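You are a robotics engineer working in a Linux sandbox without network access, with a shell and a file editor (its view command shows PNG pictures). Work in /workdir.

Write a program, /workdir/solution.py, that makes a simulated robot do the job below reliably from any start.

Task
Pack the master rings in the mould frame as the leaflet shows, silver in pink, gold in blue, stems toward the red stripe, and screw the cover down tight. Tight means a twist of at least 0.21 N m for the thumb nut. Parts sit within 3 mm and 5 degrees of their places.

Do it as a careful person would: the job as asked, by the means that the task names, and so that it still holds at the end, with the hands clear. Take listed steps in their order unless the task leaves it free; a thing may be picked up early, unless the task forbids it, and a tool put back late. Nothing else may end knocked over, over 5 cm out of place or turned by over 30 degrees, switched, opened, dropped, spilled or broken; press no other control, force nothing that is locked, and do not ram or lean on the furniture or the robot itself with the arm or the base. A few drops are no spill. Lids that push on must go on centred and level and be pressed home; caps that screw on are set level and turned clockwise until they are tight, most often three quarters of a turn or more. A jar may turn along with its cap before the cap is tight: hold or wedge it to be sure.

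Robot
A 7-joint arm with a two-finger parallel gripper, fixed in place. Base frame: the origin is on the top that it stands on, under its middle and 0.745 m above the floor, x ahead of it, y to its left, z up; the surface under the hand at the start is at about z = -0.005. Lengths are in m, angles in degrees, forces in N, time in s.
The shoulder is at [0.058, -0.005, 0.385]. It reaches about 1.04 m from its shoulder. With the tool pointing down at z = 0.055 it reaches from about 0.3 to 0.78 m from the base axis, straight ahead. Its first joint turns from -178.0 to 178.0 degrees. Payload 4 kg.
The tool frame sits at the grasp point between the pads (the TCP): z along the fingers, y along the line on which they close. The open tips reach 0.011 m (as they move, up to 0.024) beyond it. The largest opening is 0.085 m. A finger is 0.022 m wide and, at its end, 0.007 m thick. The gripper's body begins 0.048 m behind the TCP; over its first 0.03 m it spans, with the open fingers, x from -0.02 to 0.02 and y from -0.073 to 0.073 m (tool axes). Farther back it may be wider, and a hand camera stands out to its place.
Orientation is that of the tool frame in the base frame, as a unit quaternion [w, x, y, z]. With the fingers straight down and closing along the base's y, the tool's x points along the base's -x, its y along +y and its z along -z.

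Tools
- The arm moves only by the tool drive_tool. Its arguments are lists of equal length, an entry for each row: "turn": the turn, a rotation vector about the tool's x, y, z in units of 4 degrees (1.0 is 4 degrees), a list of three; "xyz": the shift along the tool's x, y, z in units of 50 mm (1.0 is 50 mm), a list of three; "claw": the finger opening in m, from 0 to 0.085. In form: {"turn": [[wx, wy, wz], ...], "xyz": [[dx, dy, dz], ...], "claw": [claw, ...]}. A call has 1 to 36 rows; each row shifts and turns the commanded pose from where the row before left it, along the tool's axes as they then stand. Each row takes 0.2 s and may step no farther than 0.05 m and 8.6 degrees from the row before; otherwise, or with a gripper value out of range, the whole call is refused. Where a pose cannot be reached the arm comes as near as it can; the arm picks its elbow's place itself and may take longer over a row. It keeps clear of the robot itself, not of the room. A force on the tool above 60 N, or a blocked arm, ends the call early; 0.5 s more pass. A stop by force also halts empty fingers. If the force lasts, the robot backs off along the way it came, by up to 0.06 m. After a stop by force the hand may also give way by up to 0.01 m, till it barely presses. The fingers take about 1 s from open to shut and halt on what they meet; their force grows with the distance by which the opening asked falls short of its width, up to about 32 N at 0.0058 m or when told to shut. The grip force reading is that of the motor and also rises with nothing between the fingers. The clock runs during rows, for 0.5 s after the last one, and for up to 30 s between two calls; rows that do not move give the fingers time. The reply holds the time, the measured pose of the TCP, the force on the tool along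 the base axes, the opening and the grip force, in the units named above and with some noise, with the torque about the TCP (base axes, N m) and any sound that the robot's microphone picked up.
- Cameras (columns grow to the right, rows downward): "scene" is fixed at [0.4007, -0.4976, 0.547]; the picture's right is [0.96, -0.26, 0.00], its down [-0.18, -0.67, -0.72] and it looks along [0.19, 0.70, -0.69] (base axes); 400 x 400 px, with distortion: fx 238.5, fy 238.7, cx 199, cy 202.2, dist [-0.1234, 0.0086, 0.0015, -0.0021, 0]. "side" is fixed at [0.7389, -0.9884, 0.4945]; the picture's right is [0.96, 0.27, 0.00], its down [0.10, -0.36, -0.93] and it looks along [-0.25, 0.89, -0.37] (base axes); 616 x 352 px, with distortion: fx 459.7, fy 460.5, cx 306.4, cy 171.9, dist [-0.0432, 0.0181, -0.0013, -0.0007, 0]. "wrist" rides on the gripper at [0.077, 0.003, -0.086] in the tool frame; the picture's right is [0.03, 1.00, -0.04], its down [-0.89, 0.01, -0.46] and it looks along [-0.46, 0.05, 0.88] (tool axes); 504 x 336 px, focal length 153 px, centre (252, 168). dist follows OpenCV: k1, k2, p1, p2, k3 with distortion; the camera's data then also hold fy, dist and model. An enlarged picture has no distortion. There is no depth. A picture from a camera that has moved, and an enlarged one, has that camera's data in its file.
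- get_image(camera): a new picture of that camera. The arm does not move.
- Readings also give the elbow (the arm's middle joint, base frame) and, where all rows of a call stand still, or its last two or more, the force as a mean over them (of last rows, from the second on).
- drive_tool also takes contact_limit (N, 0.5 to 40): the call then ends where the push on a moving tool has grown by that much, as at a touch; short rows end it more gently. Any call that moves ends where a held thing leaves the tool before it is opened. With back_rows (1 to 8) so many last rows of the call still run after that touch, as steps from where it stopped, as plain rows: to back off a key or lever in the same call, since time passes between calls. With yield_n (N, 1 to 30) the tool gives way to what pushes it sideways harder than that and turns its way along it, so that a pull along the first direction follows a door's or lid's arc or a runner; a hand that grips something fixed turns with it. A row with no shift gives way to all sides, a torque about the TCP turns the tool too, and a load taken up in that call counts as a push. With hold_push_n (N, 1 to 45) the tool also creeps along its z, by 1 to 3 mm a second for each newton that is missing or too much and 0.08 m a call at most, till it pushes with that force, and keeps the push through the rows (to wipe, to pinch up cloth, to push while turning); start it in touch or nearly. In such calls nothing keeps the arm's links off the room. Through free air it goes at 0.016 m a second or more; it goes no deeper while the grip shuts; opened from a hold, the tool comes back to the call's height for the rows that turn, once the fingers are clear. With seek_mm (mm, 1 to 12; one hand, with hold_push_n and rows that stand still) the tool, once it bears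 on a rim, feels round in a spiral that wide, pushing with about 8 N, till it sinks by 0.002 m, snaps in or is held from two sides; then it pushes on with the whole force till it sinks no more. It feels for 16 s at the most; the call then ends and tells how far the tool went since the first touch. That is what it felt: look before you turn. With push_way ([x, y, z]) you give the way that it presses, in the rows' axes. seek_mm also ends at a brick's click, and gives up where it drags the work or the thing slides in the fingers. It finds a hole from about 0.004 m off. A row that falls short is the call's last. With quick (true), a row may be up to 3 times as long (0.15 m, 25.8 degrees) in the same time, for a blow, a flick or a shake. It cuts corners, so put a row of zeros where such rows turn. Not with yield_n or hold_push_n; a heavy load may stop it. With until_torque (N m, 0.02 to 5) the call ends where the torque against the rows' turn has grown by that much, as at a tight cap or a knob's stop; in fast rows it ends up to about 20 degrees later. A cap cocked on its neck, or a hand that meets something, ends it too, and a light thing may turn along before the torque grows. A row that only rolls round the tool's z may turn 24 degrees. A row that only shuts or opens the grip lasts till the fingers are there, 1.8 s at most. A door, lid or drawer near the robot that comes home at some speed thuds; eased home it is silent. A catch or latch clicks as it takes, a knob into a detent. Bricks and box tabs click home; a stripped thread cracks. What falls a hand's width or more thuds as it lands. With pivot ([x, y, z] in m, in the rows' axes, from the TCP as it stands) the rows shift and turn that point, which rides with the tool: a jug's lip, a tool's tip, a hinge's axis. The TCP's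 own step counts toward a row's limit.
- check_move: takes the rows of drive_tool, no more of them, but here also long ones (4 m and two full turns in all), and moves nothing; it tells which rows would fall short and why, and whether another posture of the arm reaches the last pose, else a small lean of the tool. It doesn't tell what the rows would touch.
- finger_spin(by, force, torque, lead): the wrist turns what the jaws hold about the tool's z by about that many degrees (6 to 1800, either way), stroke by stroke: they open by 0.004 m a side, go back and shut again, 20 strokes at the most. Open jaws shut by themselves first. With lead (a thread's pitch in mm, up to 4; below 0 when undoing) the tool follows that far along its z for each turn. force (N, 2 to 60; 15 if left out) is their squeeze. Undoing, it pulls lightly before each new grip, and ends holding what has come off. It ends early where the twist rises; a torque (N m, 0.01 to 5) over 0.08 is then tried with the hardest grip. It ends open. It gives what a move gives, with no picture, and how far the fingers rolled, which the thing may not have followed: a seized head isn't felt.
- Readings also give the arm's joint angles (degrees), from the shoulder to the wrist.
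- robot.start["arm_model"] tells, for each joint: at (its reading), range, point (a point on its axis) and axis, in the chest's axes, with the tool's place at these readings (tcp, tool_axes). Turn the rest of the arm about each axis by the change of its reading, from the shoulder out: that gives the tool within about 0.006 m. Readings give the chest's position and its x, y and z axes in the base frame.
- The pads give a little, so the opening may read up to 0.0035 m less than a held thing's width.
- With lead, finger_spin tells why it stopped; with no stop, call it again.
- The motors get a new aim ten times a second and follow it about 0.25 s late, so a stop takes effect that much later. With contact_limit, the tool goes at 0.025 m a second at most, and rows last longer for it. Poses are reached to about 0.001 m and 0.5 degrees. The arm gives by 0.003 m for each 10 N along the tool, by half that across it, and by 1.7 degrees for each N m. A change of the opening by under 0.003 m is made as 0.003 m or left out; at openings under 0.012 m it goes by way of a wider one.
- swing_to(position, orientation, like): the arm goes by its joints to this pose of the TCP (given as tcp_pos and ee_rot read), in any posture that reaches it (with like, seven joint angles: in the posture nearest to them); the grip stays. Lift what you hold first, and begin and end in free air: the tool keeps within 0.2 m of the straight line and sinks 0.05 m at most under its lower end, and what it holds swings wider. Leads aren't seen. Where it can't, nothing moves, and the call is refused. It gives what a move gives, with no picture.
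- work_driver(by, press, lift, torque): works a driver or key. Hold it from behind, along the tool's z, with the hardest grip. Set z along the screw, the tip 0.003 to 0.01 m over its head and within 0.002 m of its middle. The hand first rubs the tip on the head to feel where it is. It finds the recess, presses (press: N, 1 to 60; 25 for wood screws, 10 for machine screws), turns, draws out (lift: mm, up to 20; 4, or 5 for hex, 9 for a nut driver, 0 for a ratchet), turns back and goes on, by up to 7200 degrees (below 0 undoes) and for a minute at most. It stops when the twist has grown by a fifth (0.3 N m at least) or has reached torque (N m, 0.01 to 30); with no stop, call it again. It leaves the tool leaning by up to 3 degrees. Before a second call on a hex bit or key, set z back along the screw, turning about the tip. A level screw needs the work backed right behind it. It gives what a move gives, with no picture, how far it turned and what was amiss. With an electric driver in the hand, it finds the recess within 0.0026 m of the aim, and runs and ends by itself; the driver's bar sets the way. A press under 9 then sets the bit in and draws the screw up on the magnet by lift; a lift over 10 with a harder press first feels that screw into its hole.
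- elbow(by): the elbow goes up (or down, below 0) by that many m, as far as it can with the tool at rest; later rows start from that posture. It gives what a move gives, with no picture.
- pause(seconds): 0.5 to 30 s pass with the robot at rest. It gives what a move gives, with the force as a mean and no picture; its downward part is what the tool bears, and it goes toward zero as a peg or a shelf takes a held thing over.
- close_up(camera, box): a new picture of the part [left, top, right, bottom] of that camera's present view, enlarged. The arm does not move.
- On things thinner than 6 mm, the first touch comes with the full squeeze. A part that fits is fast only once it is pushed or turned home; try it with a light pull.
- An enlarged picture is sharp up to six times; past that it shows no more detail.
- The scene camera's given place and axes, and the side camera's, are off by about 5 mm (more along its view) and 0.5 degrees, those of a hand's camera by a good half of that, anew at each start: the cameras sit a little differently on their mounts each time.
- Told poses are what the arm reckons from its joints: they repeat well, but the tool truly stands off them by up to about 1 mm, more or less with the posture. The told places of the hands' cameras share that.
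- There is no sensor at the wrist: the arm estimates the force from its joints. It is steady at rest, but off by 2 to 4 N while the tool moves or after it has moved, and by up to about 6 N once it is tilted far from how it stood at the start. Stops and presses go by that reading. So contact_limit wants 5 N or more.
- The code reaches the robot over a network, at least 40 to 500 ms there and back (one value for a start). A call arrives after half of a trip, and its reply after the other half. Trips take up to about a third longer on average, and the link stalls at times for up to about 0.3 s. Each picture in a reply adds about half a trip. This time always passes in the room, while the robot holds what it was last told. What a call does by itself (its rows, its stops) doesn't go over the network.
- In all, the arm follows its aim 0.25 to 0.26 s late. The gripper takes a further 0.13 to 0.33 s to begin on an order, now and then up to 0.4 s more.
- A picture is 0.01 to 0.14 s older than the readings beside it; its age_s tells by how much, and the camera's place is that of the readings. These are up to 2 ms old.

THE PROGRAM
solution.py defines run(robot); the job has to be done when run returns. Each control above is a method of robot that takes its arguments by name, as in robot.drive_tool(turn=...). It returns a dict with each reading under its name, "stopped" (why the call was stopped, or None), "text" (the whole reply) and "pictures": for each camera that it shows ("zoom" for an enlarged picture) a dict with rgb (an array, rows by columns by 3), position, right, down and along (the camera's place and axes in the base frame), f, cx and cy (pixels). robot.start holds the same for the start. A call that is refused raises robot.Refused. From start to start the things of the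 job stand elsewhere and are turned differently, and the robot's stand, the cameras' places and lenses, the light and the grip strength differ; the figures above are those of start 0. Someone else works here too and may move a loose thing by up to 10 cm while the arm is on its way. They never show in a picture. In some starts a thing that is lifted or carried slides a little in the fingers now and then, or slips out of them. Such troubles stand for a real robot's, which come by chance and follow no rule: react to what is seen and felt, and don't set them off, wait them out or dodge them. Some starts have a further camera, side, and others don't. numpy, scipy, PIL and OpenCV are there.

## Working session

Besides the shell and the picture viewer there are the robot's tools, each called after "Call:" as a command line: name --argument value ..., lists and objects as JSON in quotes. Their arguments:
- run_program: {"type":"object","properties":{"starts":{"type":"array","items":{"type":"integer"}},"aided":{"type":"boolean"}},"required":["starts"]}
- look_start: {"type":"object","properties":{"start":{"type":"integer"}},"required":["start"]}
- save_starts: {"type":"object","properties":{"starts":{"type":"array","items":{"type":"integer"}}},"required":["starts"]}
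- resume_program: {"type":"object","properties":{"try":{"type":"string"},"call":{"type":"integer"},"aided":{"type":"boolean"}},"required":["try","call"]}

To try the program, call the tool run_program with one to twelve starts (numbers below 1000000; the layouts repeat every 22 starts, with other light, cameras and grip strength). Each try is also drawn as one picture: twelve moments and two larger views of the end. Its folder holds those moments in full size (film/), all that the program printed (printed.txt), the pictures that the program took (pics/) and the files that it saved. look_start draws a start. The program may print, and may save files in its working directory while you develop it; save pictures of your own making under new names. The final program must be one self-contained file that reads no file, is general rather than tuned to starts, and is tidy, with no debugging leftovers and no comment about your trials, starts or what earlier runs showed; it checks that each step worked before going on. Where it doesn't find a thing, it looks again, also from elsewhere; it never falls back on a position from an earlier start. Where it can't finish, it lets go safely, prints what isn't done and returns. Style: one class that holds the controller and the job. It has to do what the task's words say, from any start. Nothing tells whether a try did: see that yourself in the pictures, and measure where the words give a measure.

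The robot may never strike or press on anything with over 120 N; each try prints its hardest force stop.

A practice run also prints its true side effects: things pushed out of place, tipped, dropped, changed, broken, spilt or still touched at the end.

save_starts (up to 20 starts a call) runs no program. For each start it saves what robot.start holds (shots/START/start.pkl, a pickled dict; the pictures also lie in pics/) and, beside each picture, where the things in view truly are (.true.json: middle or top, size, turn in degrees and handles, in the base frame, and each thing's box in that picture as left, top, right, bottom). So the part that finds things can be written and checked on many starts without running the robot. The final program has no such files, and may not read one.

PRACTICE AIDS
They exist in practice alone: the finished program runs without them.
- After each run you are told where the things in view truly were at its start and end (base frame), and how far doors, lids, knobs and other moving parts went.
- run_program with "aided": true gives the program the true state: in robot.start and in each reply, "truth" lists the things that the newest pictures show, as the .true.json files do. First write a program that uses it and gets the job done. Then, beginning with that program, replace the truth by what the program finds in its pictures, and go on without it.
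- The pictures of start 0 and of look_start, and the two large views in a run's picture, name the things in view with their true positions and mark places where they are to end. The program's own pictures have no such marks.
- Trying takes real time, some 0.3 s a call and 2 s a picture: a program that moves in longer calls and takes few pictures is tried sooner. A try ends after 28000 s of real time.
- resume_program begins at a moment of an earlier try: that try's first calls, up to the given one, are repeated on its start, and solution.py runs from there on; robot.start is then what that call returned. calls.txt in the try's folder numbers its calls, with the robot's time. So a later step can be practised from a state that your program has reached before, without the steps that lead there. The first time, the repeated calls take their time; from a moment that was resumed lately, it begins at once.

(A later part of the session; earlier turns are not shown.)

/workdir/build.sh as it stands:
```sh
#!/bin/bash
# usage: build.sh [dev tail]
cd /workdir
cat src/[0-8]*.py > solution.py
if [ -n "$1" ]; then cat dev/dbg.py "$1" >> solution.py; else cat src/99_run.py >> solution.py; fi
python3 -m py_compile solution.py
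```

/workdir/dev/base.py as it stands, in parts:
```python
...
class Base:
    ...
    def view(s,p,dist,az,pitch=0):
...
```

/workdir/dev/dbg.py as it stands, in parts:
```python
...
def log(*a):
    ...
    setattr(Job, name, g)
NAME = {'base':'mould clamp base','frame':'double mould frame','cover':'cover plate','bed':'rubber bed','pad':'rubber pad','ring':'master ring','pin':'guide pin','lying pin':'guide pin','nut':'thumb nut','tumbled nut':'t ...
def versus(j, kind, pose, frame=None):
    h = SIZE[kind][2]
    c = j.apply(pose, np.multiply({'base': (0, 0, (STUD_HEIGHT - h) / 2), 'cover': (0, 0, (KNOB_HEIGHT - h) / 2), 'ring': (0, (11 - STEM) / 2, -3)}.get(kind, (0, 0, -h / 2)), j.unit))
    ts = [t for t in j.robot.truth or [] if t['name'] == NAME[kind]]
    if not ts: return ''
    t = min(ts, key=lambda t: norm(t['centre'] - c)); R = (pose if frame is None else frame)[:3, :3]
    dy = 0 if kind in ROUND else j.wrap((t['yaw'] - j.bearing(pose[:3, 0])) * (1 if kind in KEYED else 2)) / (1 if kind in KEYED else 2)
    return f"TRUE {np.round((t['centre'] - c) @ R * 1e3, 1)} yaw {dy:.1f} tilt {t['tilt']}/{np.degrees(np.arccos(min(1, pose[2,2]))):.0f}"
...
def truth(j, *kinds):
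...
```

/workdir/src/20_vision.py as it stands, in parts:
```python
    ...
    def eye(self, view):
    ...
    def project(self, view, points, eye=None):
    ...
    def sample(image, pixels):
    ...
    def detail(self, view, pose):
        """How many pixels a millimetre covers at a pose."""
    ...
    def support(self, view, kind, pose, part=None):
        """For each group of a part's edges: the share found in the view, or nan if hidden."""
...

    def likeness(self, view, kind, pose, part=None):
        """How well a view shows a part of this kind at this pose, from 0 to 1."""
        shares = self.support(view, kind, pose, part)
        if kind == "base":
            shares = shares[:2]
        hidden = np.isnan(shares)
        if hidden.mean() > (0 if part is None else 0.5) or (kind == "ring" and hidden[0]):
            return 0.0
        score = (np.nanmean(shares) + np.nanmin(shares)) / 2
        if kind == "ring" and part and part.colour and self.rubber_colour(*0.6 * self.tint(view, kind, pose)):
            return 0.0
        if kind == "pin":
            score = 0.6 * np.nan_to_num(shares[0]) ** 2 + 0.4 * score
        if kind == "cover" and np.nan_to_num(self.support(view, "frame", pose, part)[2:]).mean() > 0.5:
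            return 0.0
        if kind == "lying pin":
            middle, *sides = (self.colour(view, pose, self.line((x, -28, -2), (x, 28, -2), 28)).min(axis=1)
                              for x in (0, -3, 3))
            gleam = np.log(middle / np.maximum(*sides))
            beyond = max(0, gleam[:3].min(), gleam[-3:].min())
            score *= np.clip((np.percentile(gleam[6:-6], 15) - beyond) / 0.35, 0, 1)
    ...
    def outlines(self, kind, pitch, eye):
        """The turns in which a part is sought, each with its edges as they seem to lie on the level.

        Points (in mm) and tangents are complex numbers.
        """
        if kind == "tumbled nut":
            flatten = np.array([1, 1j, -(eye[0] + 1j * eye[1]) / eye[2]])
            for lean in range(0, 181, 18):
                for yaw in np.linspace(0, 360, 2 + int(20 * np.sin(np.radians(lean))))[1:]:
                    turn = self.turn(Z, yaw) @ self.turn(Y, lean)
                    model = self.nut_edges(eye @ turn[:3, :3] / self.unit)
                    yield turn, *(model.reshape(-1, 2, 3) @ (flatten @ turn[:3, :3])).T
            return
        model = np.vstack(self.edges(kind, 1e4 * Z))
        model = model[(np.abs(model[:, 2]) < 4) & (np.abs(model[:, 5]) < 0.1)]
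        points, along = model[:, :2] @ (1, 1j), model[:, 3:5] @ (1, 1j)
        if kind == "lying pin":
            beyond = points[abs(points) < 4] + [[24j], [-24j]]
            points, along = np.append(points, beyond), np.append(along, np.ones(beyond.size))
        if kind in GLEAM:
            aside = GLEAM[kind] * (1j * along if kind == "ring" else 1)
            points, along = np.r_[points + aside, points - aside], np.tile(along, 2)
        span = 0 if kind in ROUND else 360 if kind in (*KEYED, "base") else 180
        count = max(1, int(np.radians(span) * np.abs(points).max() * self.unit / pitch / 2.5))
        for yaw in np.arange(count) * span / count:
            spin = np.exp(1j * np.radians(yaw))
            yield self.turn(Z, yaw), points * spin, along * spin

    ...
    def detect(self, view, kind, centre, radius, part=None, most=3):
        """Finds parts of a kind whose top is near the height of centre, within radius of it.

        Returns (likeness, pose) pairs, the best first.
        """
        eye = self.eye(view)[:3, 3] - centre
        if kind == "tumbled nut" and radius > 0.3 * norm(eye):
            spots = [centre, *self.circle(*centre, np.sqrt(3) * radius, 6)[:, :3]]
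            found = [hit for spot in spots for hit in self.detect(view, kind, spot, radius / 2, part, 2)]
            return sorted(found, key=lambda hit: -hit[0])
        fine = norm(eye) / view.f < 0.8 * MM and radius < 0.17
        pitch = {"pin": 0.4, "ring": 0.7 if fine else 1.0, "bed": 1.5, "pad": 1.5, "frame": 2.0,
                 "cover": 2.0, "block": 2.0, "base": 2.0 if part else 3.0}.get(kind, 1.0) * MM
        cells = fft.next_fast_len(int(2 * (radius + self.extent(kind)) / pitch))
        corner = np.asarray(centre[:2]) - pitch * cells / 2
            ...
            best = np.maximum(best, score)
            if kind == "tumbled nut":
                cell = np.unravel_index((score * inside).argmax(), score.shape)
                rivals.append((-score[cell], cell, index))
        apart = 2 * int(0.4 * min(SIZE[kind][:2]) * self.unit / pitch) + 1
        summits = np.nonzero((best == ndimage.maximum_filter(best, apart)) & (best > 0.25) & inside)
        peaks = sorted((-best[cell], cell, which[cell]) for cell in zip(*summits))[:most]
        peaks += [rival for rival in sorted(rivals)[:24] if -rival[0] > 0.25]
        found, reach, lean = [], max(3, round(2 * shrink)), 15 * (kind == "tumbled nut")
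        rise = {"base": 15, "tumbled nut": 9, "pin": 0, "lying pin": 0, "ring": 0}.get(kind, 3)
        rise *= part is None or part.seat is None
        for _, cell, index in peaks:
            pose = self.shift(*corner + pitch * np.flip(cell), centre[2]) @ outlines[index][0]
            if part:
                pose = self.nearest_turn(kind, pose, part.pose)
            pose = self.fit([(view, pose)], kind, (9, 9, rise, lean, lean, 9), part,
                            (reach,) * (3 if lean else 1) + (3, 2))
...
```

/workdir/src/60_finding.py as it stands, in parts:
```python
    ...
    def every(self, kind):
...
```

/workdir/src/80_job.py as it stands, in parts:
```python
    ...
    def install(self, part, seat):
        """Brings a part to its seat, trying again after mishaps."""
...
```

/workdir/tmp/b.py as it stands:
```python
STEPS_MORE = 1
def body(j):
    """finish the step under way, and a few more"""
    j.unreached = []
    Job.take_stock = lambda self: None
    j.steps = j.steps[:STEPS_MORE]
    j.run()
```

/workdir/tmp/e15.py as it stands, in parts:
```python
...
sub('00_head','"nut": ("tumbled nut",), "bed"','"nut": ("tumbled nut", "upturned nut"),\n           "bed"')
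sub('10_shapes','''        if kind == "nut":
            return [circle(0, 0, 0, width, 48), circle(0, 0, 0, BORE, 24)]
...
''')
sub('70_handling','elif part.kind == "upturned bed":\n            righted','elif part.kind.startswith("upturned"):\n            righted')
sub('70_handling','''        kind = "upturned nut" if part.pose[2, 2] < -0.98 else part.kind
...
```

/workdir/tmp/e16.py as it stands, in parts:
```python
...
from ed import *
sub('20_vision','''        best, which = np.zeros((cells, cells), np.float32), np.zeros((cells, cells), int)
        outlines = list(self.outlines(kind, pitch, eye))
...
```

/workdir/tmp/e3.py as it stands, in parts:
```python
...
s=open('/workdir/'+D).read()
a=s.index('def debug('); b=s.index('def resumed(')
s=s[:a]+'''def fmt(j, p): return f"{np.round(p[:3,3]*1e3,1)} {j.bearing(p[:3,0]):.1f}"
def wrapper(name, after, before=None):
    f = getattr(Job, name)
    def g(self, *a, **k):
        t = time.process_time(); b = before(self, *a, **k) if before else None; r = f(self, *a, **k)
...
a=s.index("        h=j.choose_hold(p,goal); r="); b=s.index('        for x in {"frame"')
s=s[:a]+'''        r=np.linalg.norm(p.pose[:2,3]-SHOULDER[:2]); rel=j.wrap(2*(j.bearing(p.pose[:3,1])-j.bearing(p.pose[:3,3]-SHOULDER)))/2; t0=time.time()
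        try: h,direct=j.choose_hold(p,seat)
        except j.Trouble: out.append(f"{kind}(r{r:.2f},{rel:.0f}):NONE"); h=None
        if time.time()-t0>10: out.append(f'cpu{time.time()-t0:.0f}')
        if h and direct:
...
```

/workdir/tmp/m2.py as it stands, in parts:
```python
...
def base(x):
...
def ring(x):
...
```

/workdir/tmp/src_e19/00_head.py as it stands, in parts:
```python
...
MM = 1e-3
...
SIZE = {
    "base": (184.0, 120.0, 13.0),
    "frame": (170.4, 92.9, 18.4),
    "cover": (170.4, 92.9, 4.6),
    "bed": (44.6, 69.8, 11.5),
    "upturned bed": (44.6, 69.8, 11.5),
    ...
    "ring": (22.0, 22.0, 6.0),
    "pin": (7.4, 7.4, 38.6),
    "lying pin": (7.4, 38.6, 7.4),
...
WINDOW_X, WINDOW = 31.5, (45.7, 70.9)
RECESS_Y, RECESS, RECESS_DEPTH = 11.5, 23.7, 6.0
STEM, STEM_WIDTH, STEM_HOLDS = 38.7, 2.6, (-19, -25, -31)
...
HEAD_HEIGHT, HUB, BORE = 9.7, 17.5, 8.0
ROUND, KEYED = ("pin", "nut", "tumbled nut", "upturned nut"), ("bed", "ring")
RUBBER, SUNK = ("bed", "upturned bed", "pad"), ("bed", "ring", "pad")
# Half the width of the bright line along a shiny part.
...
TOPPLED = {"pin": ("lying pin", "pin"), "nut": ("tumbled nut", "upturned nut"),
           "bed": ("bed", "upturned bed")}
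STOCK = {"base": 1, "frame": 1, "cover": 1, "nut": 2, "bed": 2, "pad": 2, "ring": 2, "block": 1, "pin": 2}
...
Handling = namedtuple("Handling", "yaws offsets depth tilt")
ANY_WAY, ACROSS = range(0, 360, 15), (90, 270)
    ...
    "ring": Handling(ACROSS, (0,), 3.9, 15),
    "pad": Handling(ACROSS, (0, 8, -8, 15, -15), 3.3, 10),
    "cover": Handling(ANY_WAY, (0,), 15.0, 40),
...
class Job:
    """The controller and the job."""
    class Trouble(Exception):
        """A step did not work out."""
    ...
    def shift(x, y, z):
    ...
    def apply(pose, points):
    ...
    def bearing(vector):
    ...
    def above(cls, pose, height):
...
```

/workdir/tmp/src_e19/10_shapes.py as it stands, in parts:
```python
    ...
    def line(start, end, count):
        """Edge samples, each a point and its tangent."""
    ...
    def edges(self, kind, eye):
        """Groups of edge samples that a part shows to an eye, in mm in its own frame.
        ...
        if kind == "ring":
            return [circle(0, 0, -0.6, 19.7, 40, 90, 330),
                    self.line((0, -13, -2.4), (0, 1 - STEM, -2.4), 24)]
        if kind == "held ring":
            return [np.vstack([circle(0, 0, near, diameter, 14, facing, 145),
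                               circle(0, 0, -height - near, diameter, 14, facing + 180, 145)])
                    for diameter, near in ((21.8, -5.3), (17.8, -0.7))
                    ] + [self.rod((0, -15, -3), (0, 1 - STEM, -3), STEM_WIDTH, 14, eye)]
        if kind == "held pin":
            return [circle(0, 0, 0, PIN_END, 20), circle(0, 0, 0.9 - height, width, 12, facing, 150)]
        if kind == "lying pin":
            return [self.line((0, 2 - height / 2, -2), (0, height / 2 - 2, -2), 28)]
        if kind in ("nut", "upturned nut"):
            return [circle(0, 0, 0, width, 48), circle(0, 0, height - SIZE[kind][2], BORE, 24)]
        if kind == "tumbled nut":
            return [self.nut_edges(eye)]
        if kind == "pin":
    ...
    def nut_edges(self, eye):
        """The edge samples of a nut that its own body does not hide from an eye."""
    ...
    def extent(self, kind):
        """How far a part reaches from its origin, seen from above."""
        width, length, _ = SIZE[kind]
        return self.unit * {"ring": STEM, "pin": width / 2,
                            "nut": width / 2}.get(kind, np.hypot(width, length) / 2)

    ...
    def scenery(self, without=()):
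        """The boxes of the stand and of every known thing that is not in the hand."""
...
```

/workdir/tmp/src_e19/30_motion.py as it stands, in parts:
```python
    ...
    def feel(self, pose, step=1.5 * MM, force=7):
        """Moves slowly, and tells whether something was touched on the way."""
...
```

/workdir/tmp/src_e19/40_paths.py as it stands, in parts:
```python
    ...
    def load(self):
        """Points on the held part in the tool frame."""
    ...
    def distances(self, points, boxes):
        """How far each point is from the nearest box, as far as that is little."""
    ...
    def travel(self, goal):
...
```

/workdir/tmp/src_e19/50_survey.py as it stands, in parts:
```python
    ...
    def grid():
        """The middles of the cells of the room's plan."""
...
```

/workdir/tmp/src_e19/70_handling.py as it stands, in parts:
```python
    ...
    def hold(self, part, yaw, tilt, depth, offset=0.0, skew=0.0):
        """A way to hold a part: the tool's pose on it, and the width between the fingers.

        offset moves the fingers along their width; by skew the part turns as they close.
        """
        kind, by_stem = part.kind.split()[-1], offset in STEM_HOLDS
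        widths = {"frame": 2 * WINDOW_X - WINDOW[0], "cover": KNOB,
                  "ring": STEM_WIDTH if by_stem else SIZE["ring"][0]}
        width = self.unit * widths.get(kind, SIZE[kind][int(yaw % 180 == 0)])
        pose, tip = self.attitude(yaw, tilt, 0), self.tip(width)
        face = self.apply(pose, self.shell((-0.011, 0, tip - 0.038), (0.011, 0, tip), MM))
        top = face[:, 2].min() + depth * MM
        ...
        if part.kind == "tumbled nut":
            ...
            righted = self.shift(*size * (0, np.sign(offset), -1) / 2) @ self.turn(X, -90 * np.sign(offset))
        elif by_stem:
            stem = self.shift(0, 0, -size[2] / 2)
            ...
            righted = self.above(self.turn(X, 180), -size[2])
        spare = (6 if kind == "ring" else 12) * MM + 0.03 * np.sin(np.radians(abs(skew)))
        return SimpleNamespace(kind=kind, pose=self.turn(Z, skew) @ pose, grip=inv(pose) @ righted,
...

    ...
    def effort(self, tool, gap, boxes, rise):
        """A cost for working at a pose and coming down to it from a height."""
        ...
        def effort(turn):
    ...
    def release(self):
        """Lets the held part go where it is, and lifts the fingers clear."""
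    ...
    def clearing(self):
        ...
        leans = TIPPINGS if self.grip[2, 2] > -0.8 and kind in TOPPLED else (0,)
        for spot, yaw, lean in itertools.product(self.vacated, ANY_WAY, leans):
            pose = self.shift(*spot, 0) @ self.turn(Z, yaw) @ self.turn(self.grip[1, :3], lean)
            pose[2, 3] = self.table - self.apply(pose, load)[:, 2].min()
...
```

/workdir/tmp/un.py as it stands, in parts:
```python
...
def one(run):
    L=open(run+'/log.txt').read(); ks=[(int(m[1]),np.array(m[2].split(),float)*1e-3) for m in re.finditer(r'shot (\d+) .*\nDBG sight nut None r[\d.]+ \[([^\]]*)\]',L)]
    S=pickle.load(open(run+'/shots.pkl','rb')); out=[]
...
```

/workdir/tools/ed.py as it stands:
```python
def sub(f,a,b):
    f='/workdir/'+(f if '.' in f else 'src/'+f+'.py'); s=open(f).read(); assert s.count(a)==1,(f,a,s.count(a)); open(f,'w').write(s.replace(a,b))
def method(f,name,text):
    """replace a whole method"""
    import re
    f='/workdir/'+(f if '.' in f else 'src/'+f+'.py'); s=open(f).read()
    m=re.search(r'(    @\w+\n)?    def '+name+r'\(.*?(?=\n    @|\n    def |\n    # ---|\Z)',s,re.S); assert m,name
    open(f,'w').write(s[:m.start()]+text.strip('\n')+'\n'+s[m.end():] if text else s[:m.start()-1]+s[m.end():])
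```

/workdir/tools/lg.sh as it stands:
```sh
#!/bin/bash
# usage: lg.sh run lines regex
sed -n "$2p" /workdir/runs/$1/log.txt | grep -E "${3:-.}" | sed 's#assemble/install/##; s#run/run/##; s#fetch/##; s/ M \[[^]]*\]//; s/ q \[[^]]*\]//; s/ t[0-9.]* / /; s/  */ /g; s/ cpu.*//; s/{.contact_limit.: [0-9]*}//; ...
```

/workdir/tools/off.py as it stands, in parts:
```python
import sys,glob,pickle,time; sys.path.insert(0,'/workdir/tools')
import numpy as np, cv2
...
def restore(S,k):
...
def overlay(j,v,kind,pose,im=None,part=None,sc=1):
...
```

```bash
cd /workdir; export OMP_NUM_THREADS=1; cat > /tmp/e.py <<'EOF'
import sys; sys.path.insert(0,'/workdir/tools')
from ed import *
sub('00_head','''    "pin": (7.4, 7.4, 38.6),''','''    "standing ring": (6.0, 22.0, 22.0),
    "pin": (7.4, 7.4, 38.6),''')
sub('00_head','''ROUND, KEYED = ("pin", "nut", "tumbled nut", "upturned nut"), ("bed", "ring")
''','''ROUND, KEYED = ("pin", "nut", "tumbled nut", "upturned nut"), ("bed", "ring", "standing ring")
ON_EDGE = ("tumbled nut", "standing ring")
''')
sub('00_head','''"bed": ("bed", "upturned bed")}''','''"bed": ("bed", "upturned bed"), "ring": ("ring", "standing ring")}''')
sub('00_head','''    "pad": Handling(''','''    "standing ring": Handling(ACROSS, (0, 6), 10.0, -1),
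    "pad": Handling(''')
sub('10_shapes','''        if kind == "held pin":''','''        if kind == "standing ring":
            face = self.shift(np.copysign(height / 2, eye[0]), 0, -width / 2) @ self.turn(Y, np.copysign(90, eye[0]))
            band, _, stem = self.edges("held ring", self.apply(inv(face), eye))
            return [np.hstack([self.apply(face, group[:, :3]), group[:, 3:] @ face[:3, :3].T])
                    for group in (band, stem)]
        if kind == "held pin":''')
sub('10_shapes','''{"ring": STEM, "pin": width / 2,''','''{"ring": STEM, "standing ring": STEM, "pin": width / 2,''')
sub('20_vision','''        if kind == "tumbled nut":
            flatten = np.array([1, 1j, -(eye[0] + 1j * eye[1]) / eye[2]])
            for lean in range(0, 181, 18):
                for yaw in np.linspace(0, 360, 2 + int(20 * np.sin(np.radians(lean))))[1:]:
                    turn = self.turn(Z, yaw) @ self.turn(Y, lean)
                    model = self.nut_edges(eye @ turn[:3, :3] / self.unit)
''','''        if kind in ON_EDGE:
            flatten, nut = np.array([1, 1j, -(eye[0] + 1j * eye[1]) / eye[2]]), kind in ROUND
            for lean in range(0, 181, 18) if nut else (0,):
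                for yaw in np.linspace(0, 360, 2 + int(20 * np.sin(np.radians(lean))) if nut else 91)[1:]:
                    turn = self.turn(Z, yaw) @ self.turn(Y, lean)
                    model = np.vstack(self.edges(kind, eye @ turn[:3, :3] / self.unit))
''')
sub('20_vision','''if kind == "tumbled nut" and radius >''','''if kind in ON_EDGE and radius >''')
sub('20_vision','''            if kind == "tumbled nut":
                cell =''','''            if kind in ON_EDGE:
                cell =''')
sub('20_vision','''15 * (kind == "tumbled nut")''','''15 * (kind in ON_EDGE)''')
sub('70_handling','''else SIZE["ring"][0]}''','''else SIZE[part.kind][0]}''')
sub('70_handling','''        elif by_stem:''','''        elif part.kind == "standing ring":
            righted = self.shift(*size * (1, 0, -1) / 2) @ self.turn(Y, 90)
        elif by_stem:''')
sub('70_handling','''(6 if kind == "ring" else 12)''','''(6 if part.kind == "ring" else 12)''')
sub('70_handling','''        for spot, yaw, lean in itertools.product(self.vacated, ANY_WAY, leans):
            pose = self.shift(*spot, 0) @ self.turn(Z, yaw) @ self.turn(self.grip[1, :3], lean)''','''        hinge = self.grip[int(abs(self.grip[1, 2]) < 0.9), :3]
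        for spot, yaw, lean in itertools.product(self.vacated, ANY_WAY, leans):
            pose = self.shift(*spot, 0) @ self.turn(Z, yaw) @ self.turn(hinge, lean)''')
EOF
python /tmp/e.py
cat > /tmp/t.py <<'EOF'
import sys; sys.path.insert(0,'/workdir/tools')
from off import *
S=pickle.load(open('/workdir/runs/063_start103/shots.pkl','rb'))
ims=[];lab=[]
for k in (141,142,143,144,149,150,151,152,153):
    j,v=restore(S,k); ring=next(p for p in j.every('ring') if p.colour=='silver'); c=ring.pose[:3,3].copy(); c[2]=j.table+.022
    if k<149: c[:2]=.27,.36
    ring.kind='standing ring'; t=time.time()
    h=j.detect(v,'standing ring',c,.05 if k<149 else .14,ring,most=5)
    print(k,round(time.time()-t,1),[(round(float(s),2),np.round(p[:3,3]*1e3).tolist(),round(j.bearing(p[:3,0]))) for s,p in h[:3]], [round(float(s),2) for s,p in h if norm(p[:2,3]-(.268,.331))>.012][:2])
    ims.append(overlay(j,v,'standing ring',h[0][1],None,ring)); lab.append(str(k))
grid(ims,3,'/workdir/tmp/a.png',1,lab)
EOF
python /tmp/t.py
```

```text
141 0.4 [(0.87, [283.0, 343.0, 17.0], -93), (0.79, [271.0, 399.0, 15.0], -29), (0.78, [284.0, 343.0, 16.0], -95)] [0.87, 0.79]
142 0.4 [(0.84, [283.0, 344.0, 15.0], -98), (0.79, [287.0, 407.0, 15.0], -23), (0.75, [285.0, 343.0, 15.0], -97)] [0.84, 0.79]
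143 0.4 [(1.0, [286.0, 344.0, 15.0], -92), (1.0, [285.0, 343.0, 15.0], -93), (0.93, [285.0, 344.0, 15.0], -89)] [1.0, 1.0]
144 0.5 [(1.0, [230.0, 342.0, 15.0], 90), (0.77, [261.0, 360.0, 16.0], 144), (0.77, [282.0, 345.0, 14.0], -83)] [1.0, 0.77]
149 2.7 [(1.0, [166.0, 339.0, 15.0], -114), (1.0, [167.0, 339.0, 15.0], -114), (1.0, [153.0, 345.0, 15.0], 65)] [1.0, 1.0]
150 2.7 [(1.0, [272.0, 492.0, 16.0], 70), (1.0, [237.0, 507.0, 15.0], -109), (0.92, [274.0, 491.0, 16.0], 68)] [1.0, 1.0]
151 2.6 [(1.0, [140.0, 366.0, 15.0], 159), (1.0, [147.0, 382.0, 15.0], 157), (1.0, [140.0, 366.0, 15.0], 159)] [1.0, 1.0]
152 2.6 [(1.0, [282.0, 488.0, 15.0], -113), (1.0, [281.0, 488.0, 15.0], 67), (1.0, [153.0, 398.0, 15.0], -23)] [1.0, 1.0]
153 2.6 [(1.0, [159.0, 409.0, 15.0], -23), (1.0, [152.0, 393.0, 15.0], -24), (1.0, [159.0, 409.0, 15.0], -23)] [1.0, 1.0]
```

View /workdir/tmp/a.png

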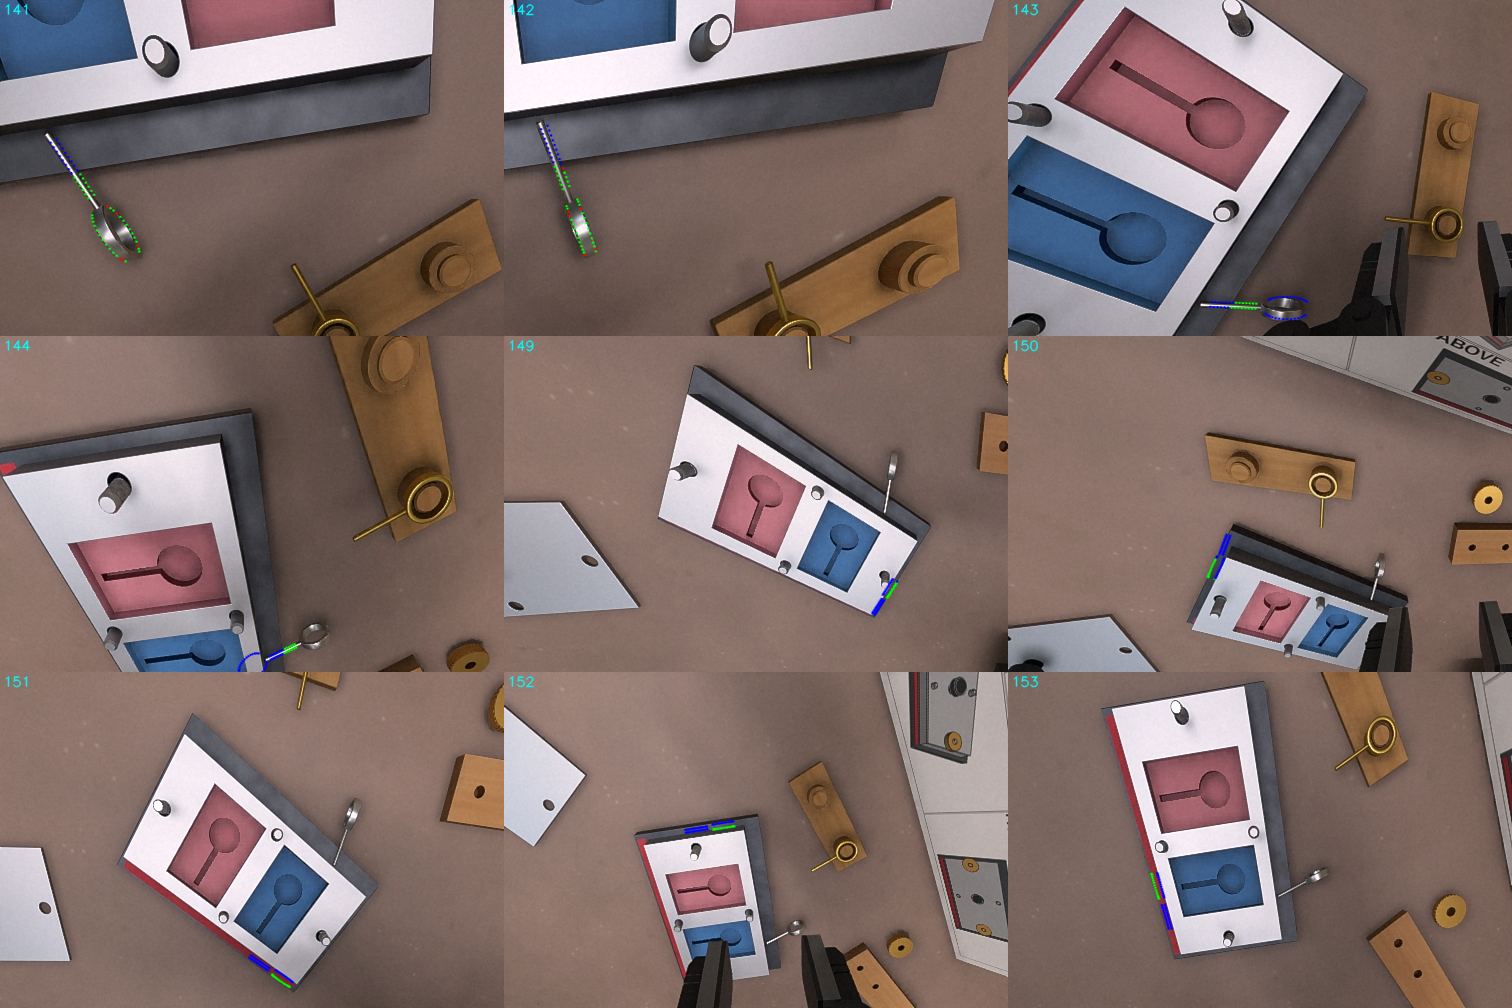

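```bash
cd /workdir; export OMP_NUM_THREADS=1; cat > /tmp/e.py <<'EOF'
import sys; sys.path.insert(0,'/workdir/tools')
from ed import *
sub('20_vision','''(kind == "ring" and hidden[0]):''','''(kind in TOPPLED["ring"] and hidden[0]):''')
sub('20_vision','''        if kind == "pin":
            score = 0.6''','''        if kind == "standing ring":
            stem, beyond = np.nan_to_num([self.support(view, "ring", pose @ self.shift(*point), part)[1]
                                          for point in np.multiply(((0, 0, -9), (0, -26, -9)), self.unit)])
            score *= np.clip(1.6 * (stem - beyond), 0, 1)
        if kind == "pin":
            score = 0.6''')
sub('20_vision','''                    yield turn, *(model''','''                    if not nut:
                        model = np.vstack([model] + [(x, y, -11, 1, 0, 0) for x in (-1, 1) for y in range(-56, -42)])
                    yield turn, *(model''')
EOF
python /tmp/e.py; sed -i 's/(.268,.331)/(.284,.344)/' /tmp/t.py; python /tmp/t.py
```

```text
141 0.5 [(0.39, [289.0, 347.0, 15.0], -89), (0.32, [283.0, 339.0, 15.0], -101), (0.3, [283.0, 396.0, 15.0], -24)] [0.3, 0.07]
142 0.5 [(0.38, [285.0, 337.0, 15.0], -110), (0.36, [288.0, 407.0, 15.0], 162), (0.25, [290.0, 335.0, 15.0], -113)] [0.36, 0.24]
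143 0.5 [(0.4, [283.0, 401.0, 15.0], -21), (0.4, [283.0, 401.0, 15.0], -21), (0.2, [279.0, 389.0, 15.0], -25)] [0.4, 0.4]
144 0.5 [(0.82, [282.0, 345.0, 15.0], -82), (0.72, [283.0, 345.0, 15.0], -86), (0.72, [283.0, 345.0, 15.0], -86)] [0.43, 0.02]
149 2.8 [(0.89, [297.0, 426.0, 15.0], 160), (0.83, [282.0, 391.0, 15.0], -28), (0.82, [285.0, 399.0, 15.0], -26)] [0.89, 0.83]
150 3.2 [(0.67, [286.0, 342.0, 15.0], -104), (0.61, [285.0, 343.0, 15.0], -92), (0.61, [285.0, 343.0, 15.0], -92)] [0.58, 0.54]
151 3.2 [(0.69, [301.0, 226.0, 15.0], -178), (0.62, [301.0, 227.0, 15.0], -178), (0.6, [290.0, 342.0, 15.0], -98)] [0.69, 0.62]
152 3.1 [(0.86, [284.0, 342.0, 15.0], -93), (0.84, [271.0, 499.0, 15.0], 61), (0.83, [285.0, 342.0, 15.0], -95)] [0.84, 0.82]
153 3.4 [(0.74, [282.0, 338.0, 15.0], -105), (0.68, [287.0, 343.0, 15.0], -97), (0.68, [287.0, 343.0, 15.0], -97)] [0.6, 0.58]
```

```bash
cd /workdir; export OMP_NUM_THREADS=1; cat > /tmp/e.py <<'EOF'
import sys; sys.path.insert(0,'/workdir/tools')
from ed import *
sub('20_vision','''            stem, beyond = np.nan_to_num([self.support(view, "ring", pose @ self.shift(*point), part)[1]
                                          for point in np.multiply(((0, 0, -9), (0, -26, -9)), self.unit)])
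            score *= np.clip(1.6 * (stem - beyond), 0, 1)
''','''            score *= self.stem_contrast(view, pose)
''')
sub('20_vision','''    def likeness(''','''    def stem_contrast(self, view, pose):
        """How clearly a standing ring's stem shows as a shiny line that ends, from 0 to 1."""
        pixels = self.project(view, self.apply(pose, self.line((0, -51, -11), (0, 23, -11), 37)[:, :3] * self.unit))
        normal = (pixels[-1] - pixels[0])[::-1] * (-1, 1)
        normal *= self.detail(view, pose) / norm(normal)
        logs = np.log(self.sample(view.rgb, pixels[:, None] + np.arange(-3, 3.1, 0.5)[:, None] * normal) + 8.0)
        first, second = logs[:, 4:-4] - logs[:, :-8], logs[:, 4:-4] - logs[:, 8:]
        shiny = np.maximum(first, second).max(axis=2) > 0
        contrast = np.sqrt(np.maximum(0, shiny * (first * second).sum(axis=2)).max(axis=1))
        return np.clip((np.percentile(contrast[7:19], 20) - max(contrast[:4].min(), contrast[-4:].min())) / 0.3, 0, 1)

    def likeness(''')
EOF
python /tmp/e.py; python /tmp/t.py
```

```text
141 0.4 [(0.87, [283.0, 343.0, 17.0], -93), (0.78, [284.0, 343.0, 16.0], -95), (0.53, [283.0, 339.0, 15.0], -101)] [0.0, 0.0]
142 0.4 [(0.75, [285.0, 343.0, 15.0], -97), (0.62, [293.0, 343.0, 15.0], -97), (0.59, [292.0, 343.0, 15.0], -97)] [0.0, 0.0]
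143 0.4 [(0.0, [283.0, 401.0, 15.0], -21), (0.0, [271.0, 405.0, 15.0], 160), (0.0, [272.0, 408.0, 15.0], 160)] [0.0, 0.0]
144 0.4 [(0.82, [282.0, 345.0, 15.0], -82), (0.72, [287.0, 349.0, 15.0], -77), (0.72, [283.0, 345.0, 15.0], -86)] [0.22, 0.0]
149 2.4 [(0.81, [282.0, 344.0, 15.0], -96), (0.77, [287.0, 343.0, 15.0], -96), (0.33, [289.0, 339.0, 15.0], -107)] [0.3, 0.19]
150 2.5 [(0.65, [286.0, 342.0, 15.0], -104), (0.6, [388.0, 434.0, 15.0], 178), (0.56, [389.0, 420.0, 15.0], 6)] [0.6, 0.56]
151 2.4 [(0.69, [220.0, 427.0, 15.0], 63), (0.6, [290.0, 342.0, 15.0], -98), (0.5, [249.0, 505.0, 15.0], -106)] [0.69, 0.5]
152 2.5 [(0.93, [240.0, 432.0, 15.0], -114), (0.93, [240.0, 432.0, 15.0], -114), (0.92, [184.0, 469.0, 16.0], 160)] [0.93, 0.93]
153 2.5 [(0.68, [287.0, 343.0, 15.0], -97), (0.68, [287.0, 343.0, 15.0], -97), (0.62, [288.0, 343.0, 15.0], -97)] [0.58, 0.39]
```

```bash
cd /workdir; export OMP_NUM_THREADS=1; cat > /tmp/e.py <<'EOF'
import sys; sys.path.insert(0,'/workdir/tools')
from ed import *
sub('20_vision','''            score *= self.stem_contrast(view, pose)
''','''            free = self.distances(self.apply(pose, [-11 * self.unit * Z]), self.scenery([part]))[0] > MM
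            score *= free * self.stem_contrast(view, pose)
''')
EOF
python /tmp/e.py; python /tmp/t.py
cat > dev/t_stand.py <<'EOF'
class Again(Exception): pass
def body(j):
    j.unreached = []
    ring = next(r for r in j.every('ring') if r.colour == 'silver')
    seat = j.shift(*np.multiply((-WINDOW_X, RECESS_Y, 11.5), j.unit))
    spots = list(SPOTS); aside = Job.set_aside
    def stand(s):
        if not spots or abs(s.grip[1, 2]) < 0.9: return aside(s)
        x, y, z, yaw = spots.pop(0); log('LAB stand', x, y, z, yaw)
        pose = s.base.pose @ s.shift(x * MM, y * MM, (z + 11) * MM) @ s.turn(Z, yaw) @ s.turn(Y, 90)
        tool = pose @ inv(s.grip)
        if s.effort(tool, s.gap + .007, s.scenery(), .04) > 12: print('skip', x, y); return stand(s)
        s.travel(s.above(tool, 0.05)); s.feel(s.above(tool, -0.002), 3 * MM); s.release()
        ring.pose, ring.fallen = s.shift(*np.random.default_rng(x + 200).normal(0, .02, 2), .05) @ s.base.pose @ s.shift(x * MM, y * MM, 0), True
        s.face(ring); truth(s, 'ring')
        raise s.Trouble('stood')
    Job.set_aside = stand
    first, at_seat = [1], Job.at_seat
    def once(s, *a):
        if first: first.clear(); raise s.Trouble('>')
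        return at_seat(s, *a)
    Job.at_seat = once
    j.install(ring, seat); print('seated')
EOF
(echo "SPOTS = [(0, -100, -13, 200), (-38, -5, 11.5, 10), (30, 0, 11.5, 100)]"; cat dev/t_stand.py) > tmp/b.py; python tools/resume.py 063_start103 580 tmp/b.py
```

```text
141 0.4 [(0.87, [283.0, 343.0, 17.0], -93), (0.78, [284.0, 343.0, 16.0], -95), (0.53, [283.0, 339.0, 15.0], -101)] [0.0, 0.0]
142 0.4 [(0.75, [285.0, 343.0, 15.0], -97), (0.62, [293.0, 343.0, 15.0], -97), (0.59, [292.0, 343.0, 15.0], -97)] [0.0, 0.0]
143 0.4 [(0.0, [283.0, 401.0, 15.0], -21), (0.0, [271.0, 405.0, 15.0], 160), (0.0, [272.0, 408.0, 15.0], 160)] [0.0, 0.0]
144 0.4 [(0.82, [282.0, 345.0, 15.0], -82), (0.72, [287.0, 349.0, 15.0], -77), (0.72, [283.0, 345.0, 15.0], -86)] [0.22, 0.0]
149 2.1 [(0.81, [282.0, 344.0, 15.0], -96), (0.77, [287.0, 343.0, 15.0], -96), (0.33, [289.0, 339.0, 15.0], -107)] [0.3, 0.01]
150 2.4 [(0.65, [286.0, 342.0, 15.0], -104), (0.6, [388.0, 434.0, 15.0], 178), (0.56, [389.0, 420.0, 15.0], 6)] [0.6, 0.56]
151 2.4 [(0.6, [290.0, 342.0, 15.0], -98), (0.45, [222.0, 309.0, 15.0], -124), (0.3, [181.0, 475.0, 15.0], 152)] [0.45, 0.3]
152 2.5 [(0.86, [284.0, 342.0, 15.0], -93), (0.83, [285.0, 342.0, 15.0], -95), (0.8, [284.0, 343.0, 15.0], -90)] [0.26, 0.21]
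153 2.5 [(0.68, [287.0, 343.0, 15.0], -97), (0.68, [287.0, 343.0, 15.0], -97), (0.62, [288.0, 343.0, 15.0], -97)] [0.35, 0.3]
```

Call:
resume_program --try "063_start103" --call 580 --aided true

```text
start 103: the program ran to its end; ended at 2727 s after 830 calls; force stops 0; side effects: none; picture: runs/064_start103/film.png
truly, at the start (base frame, m): mould clamp base middle [0.221, 0.414, 0.02], turned -113.0 degrees; double mould frame middle [0.186, 0.204, 0.002], turned -16.0 degrees; cover plate middle [0.134, 0.663, 0.006], turned -77.0 degrees; guide pin middle [0.323, 0.25, 0.016], turned 162.0 degrees; rubber bed middle [0.257, 0.604, -0.001], turned -74.0 degrees; master ring middle [0.357, 0.461, 0.017], turned -91.0 degrees; rubber pad middle [0.242, 0.778, 0.008], turned -70.0 degrees; guide pin middle [0.328, 0.211, 0.016], turned 55.0 degrees; rubber bed middle [0.541, 0.694, -0.001], turned -112.0 degrees; master ring middle [0.357, 0.402, 0.017], turned -90.0 degrees; rubber pad middle [0.323, 0.049, 0.008], turned -91.0 degrees; thumb nut middle [0.302, 0.093, 0.0], turned 152.0 degrees; thumb nut middle [0.378, 0.25, 0.0], turned -71.0 degrees; leaflet middle [0.524, 0.416, 0.123], turned -90.0 degrees; ring rest middle [0.371, 0.432, 0.005], turned -90.0 degrees; pin block middle [0.331, 0.186, 0.001], turned -83.0 degrees
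truly, at the end (base frame, m): mould clamp base middle [0.221, 0.414, 0.02], turned -113.0 degrees; double mould frame middle [0.22, 0.415, 0.016], turned 67.0 degrees; cover plate middle [0.134, 0.663, 0.006], turned -77.0 degrees; guide pin middle [0.255, 0.4, 0.018], turned -143.0 degrees; rubber bed middle [0.234, 0.445, 0.012], turned -114.0 degrees; master ring middle [0.215, 0.458, 0.029], turned -13.0 degrees; rubber pad middle [0.242, 0.778, 0.008], turned -70.0 degrees; guide pin middle [0.186, 0.43, 0.018], turned 127.0 degrees; rubber bed middle [0.207, 0.386, 0.012], turned -113.0 degrees; master ring middle [0.358, 0.403, 0.017], turned -90.0 degrees; rubber pad middle [0.323, 0.049, 0.008], turned -91.0 degrees; thumb nut middle [0.302, 0.093, 0.0], turned 152.0 degrees; thumb nut middle [0.378, 0.25, 0.0], turned -71.0 degrees; talc jar middle [0.617, 0.84, 0.044], turned -159.0 degrees; leaflet middle [0.546, 0.383, 0.123], turned -95.0 degrees; wooden block middle [0.242, 0.778, -0.001], turned -70.0 degrees
    ring [ -2.1 -85.7  -2.5] -70 90    ring [-44.1 130.4  10.5] 23 0 | z 169.1 gap 0.0128 [0.0, -0.1, 1.5]
    ring [-38.1 -22.9  22.5] 100 90    ring [-44.5 130.2  10.5] 23 0 | z 172.1 gap 0.0128 [0.0, -0.5, 1.5]
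FAILED Trouble('stood')
real 1290 cpu 554 MB 528
```

```bash
cd /workdir; tools/lg.sh 064_start103 '1,700' 'LAB|TROUBLE|choose_hold|measure .*ring|sight .*ring|shot' | grep -B1 -E "DBG|LAB" | grep -v '^--' | sed -E 's/^#[0-9]+ shot ([0-9]+).*/\1/; s/DBG sight//; s/ silver//; s/ yaw.*tilt/ tilt/' | awk '/^[0-9]+$/{printf "%s",$0; next}{print}' | head -60
```

```text
DBG TROUBLE > run/install
2 ring r0.050 NONE TRUE [73.3 26. 9.7] tilt 90/0
3 ring r0.050 NONE TRUE [73.3 26. 9.7] tilt 90/0
4 ERR KeyError('standing ring')
5 ERR KeyError('standing ring')
6 ring r0.050 NONE TRUE [73.3 26. -4.6] tilt 90/0
7 ring r0.050 NONE TRUE [73.3 26. -4.6] tilt 90/0
8 ERR KeyError('standing ring')
9 ERR KeyError('standing ring')
10 ring r0.050 NONE TRUE [ 73.3 26. -20.9] tilt 90/0
11 ring r0.050 NONE TRUE [ 73.3 26. -20.9] tilt 90/0
12 ERR KeyError('standing ring')
13 ERR KeyError('standing ring')
14 ring r0.050 NONE TRUE [ -8.9 90.4 -112.1] tilt 0/1
15 ring r0.050 NONE TRUE [ -8.9 90.4 -112.1] tilt 0/1
16 ring r0.140 NONE TRUE [73.3 26. 9.7] tilt 90/0
17 ring r0.140 NONE TRUE [73.3 26. 9.7] tilt 90/0
18 standing ring r0.140 [181.2 480.2 15.6] 149.0 [0.79 nan]
19 standing ring r0.020 [191. 471.9 23.6] 158.3 [1. 0.82]
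DBG measure ERR KeyError('standing ring')
20 ring r0.140 NONE TRUE [73.3 26. -4.6] tilt 90/0
21 ring r0.140 NONE TRUE [73.3 26. -4.6] tilt 90/0
22 standing ring r0.140 [282.4 349.1 28. ] -94.1 [0.86 0.96]
23 standing ring r0.020 [288.4 344.8 28.1] -96.1 [0.96 0.71]
DBG measure ERR KeyError('standing ring')
24 ring r0.140 NONE TRUE [ 73.3 26. -20.9] tilt 90/0
25 ring r0.140 NONE TRUE [ 73.3 26. -20.9] tilt 90/0
26 ERR KeyError('standing ring')
27 standing ring r0.140 [177.5 470.8 46.5] 151.8 [0.82 0.71]
28 standing ring r0.020 [163.7 453.4 46.9] -25.7 [0.68 0.68]
DBG measure ERR KeyError('standing ring')
29 ring r0.140 NONE TRUE [ -8.9 90.4 -112.1] tilt 0/1
30 ring r0.140 NONE TRUE [ -8.9 90.4 -112.1] tilt 0/1
88 ring r0.030 NONE TRUE [-237.8 -320.6 20.7] tilt 0/0
89 ring r0.030 NONE TRUE [-237.8 -320.6 20.7] tilt 0/0
90 ring r0.030 NONE TRUE [-139.9 -255.2 20.7] tilt 0/0
91 ring r0.030 NONE TRUE [-139.9 -255.2 20.7] tilt 0/0
92 ring r0.030 NONE TRUE [-260.2 398.6 9.7] tilt 90/0
93 ring r0.030 NONE TRUE [-260.2 398.6 9.7] tilt 90/0
94 standing ring r0.030 [270.7 -82.9 15.8] 162.1 [0.82 0.71]
95 standing ring r0.020 [273.2 -78.2 15.9] 172.6 [0.75 0.86]
DBG measure ERR KeyError('standing ring')
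96 standing ring r0.030 [ 258.9 -155.1 15.9] -4.8 [0.68 0.68]
97 standing ring r0.020 [ 263.5 -138.2 14.8] 178.0 [0.86 0.68]
DBG measure ERR KeyError('standing ring')
98 standing ring r0.030 [284.3 343.5 15.9] -99.9 [0.64 0.71]
99 standing ring r0.020 [284.8 343.3 16.8] -96.7 [0.89 0.75]
DBG measure ERR KeyError('standing ring')
DBG choose_hold standing ring tilt 0 direct False side (90, 0)
100 standing ring r0.015 [285.4 342.9 14.2] -97.9 [0.82 0.75]
101 standing ring r0.015 [284.6 342.6 14.1] -96.6 [0.89 0.86]
DBG measure ERR KeyError('standing ring')
102 standing ring r0.015 [285.9 343.7 14. ] -96.9 [0.96 0.89]
103 standing ring r0.020 [284.7 343.3 15.4] -96.8 [0.89 1. ]
DBG measure ERR KeyError('standing ring')
LAB stand 0 -100 -13 200
104DBG TROUBLE stood run/install/fetch
107 ring r0.050 NONE TRUE [-7.5 19.3 7.7] tilt 90/0
108 ring r0.050 NONE TRUE [-7.5 19.3 7.7] tilt 90/0
109 standing ring r0.050 [131.6 450.4 15.1] 87.5 [0.82 0.54]
```

```bash
cd /workdir; export OMP_NUM_THREADS=1; sed -i "s/'ring':'master ring',/'ring':'master ring','standing ring':'master ring',/; s/'ring': (0, (11 - STEM) \/ 2, -3)}/'ring': (0, (11 - STEM) \/ 2, -3), 'standing ring': (0, (11 - STEM) \/ 2, -11)}/" dev/dbg.py; tools/lg.sh 064_start103 '700,3000' 'LAB|TROUBLE|choose_hold|measure .*ring|sight .*ring|shot' | grep -B1 -E "DBG|LAB" | grep -v '^--' | sed -E 's/^#[0-9]+ shot ([0-9]+).*/\1/; s/DBG sight//; s/ silver//; s/ yaw.*tilt/ tilt/' | awk '/^[0-9]+$/{printf "%s",$0; next}{print}' | grep -v "NONE" | head -40;  python tools/show.py 3 1 064_start103:18 :109 :110 :121 :122 :125
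```

```text
212 standing ring r0.030 [272.7 -81.9 15.5] 172.5 [0.89 0.82]
213 standing ring r0.020 [271.7 -81.5 11.6] 167.5 [0.82 0.75]
DBG measure ERR KeyError('standing ring')
214 ERR KeyError('standing ring')
215 ERR KeyError('standing ring')
216 ERR KeyError('standing ring')
217 ERR KeyError('standing ring')
218 standing ring r0.030 [218.7 -25.4 17.7] -101.2 [0.86 0.82]
219 standing ring r0.020 [235.2 -26.1 17.3] 76.2 [0.86 0.64]
DBG measure ERR KeyError('standing ring')
281 standing ring r0.030 [ 261.2 -150. 17.1] -9.5 [0.86 0.86]
282 standing ring r0.020 [ 256.3 -166.8 17.4] 161.4 [0.86 0.64]
DBG measure ERR KeyError('standing ring')
283 standing ring r0.030 [ 263.3 -160.9 26. ] 170.9 [0.93 0.93]
284 standing ring r0.020 [ 265.7 -139.7 17.1] -16.3 [0.86 0.75]
DBG measure ERR KeyError('standing ring')
285 standing ring r0.030 [234.7 -28.1 14.9] 79.7 [0.93 0.89]
286 ERR KeyError('standing ring')
287 standing ring r0.020 [233.5 -24.3 22.8] 77.5 [0.79 0.75]
DBG measure ERR KeyError('standing ring')
288 ERR KeyError('standing ring')
289 ERR KeyError('standing ring')
```

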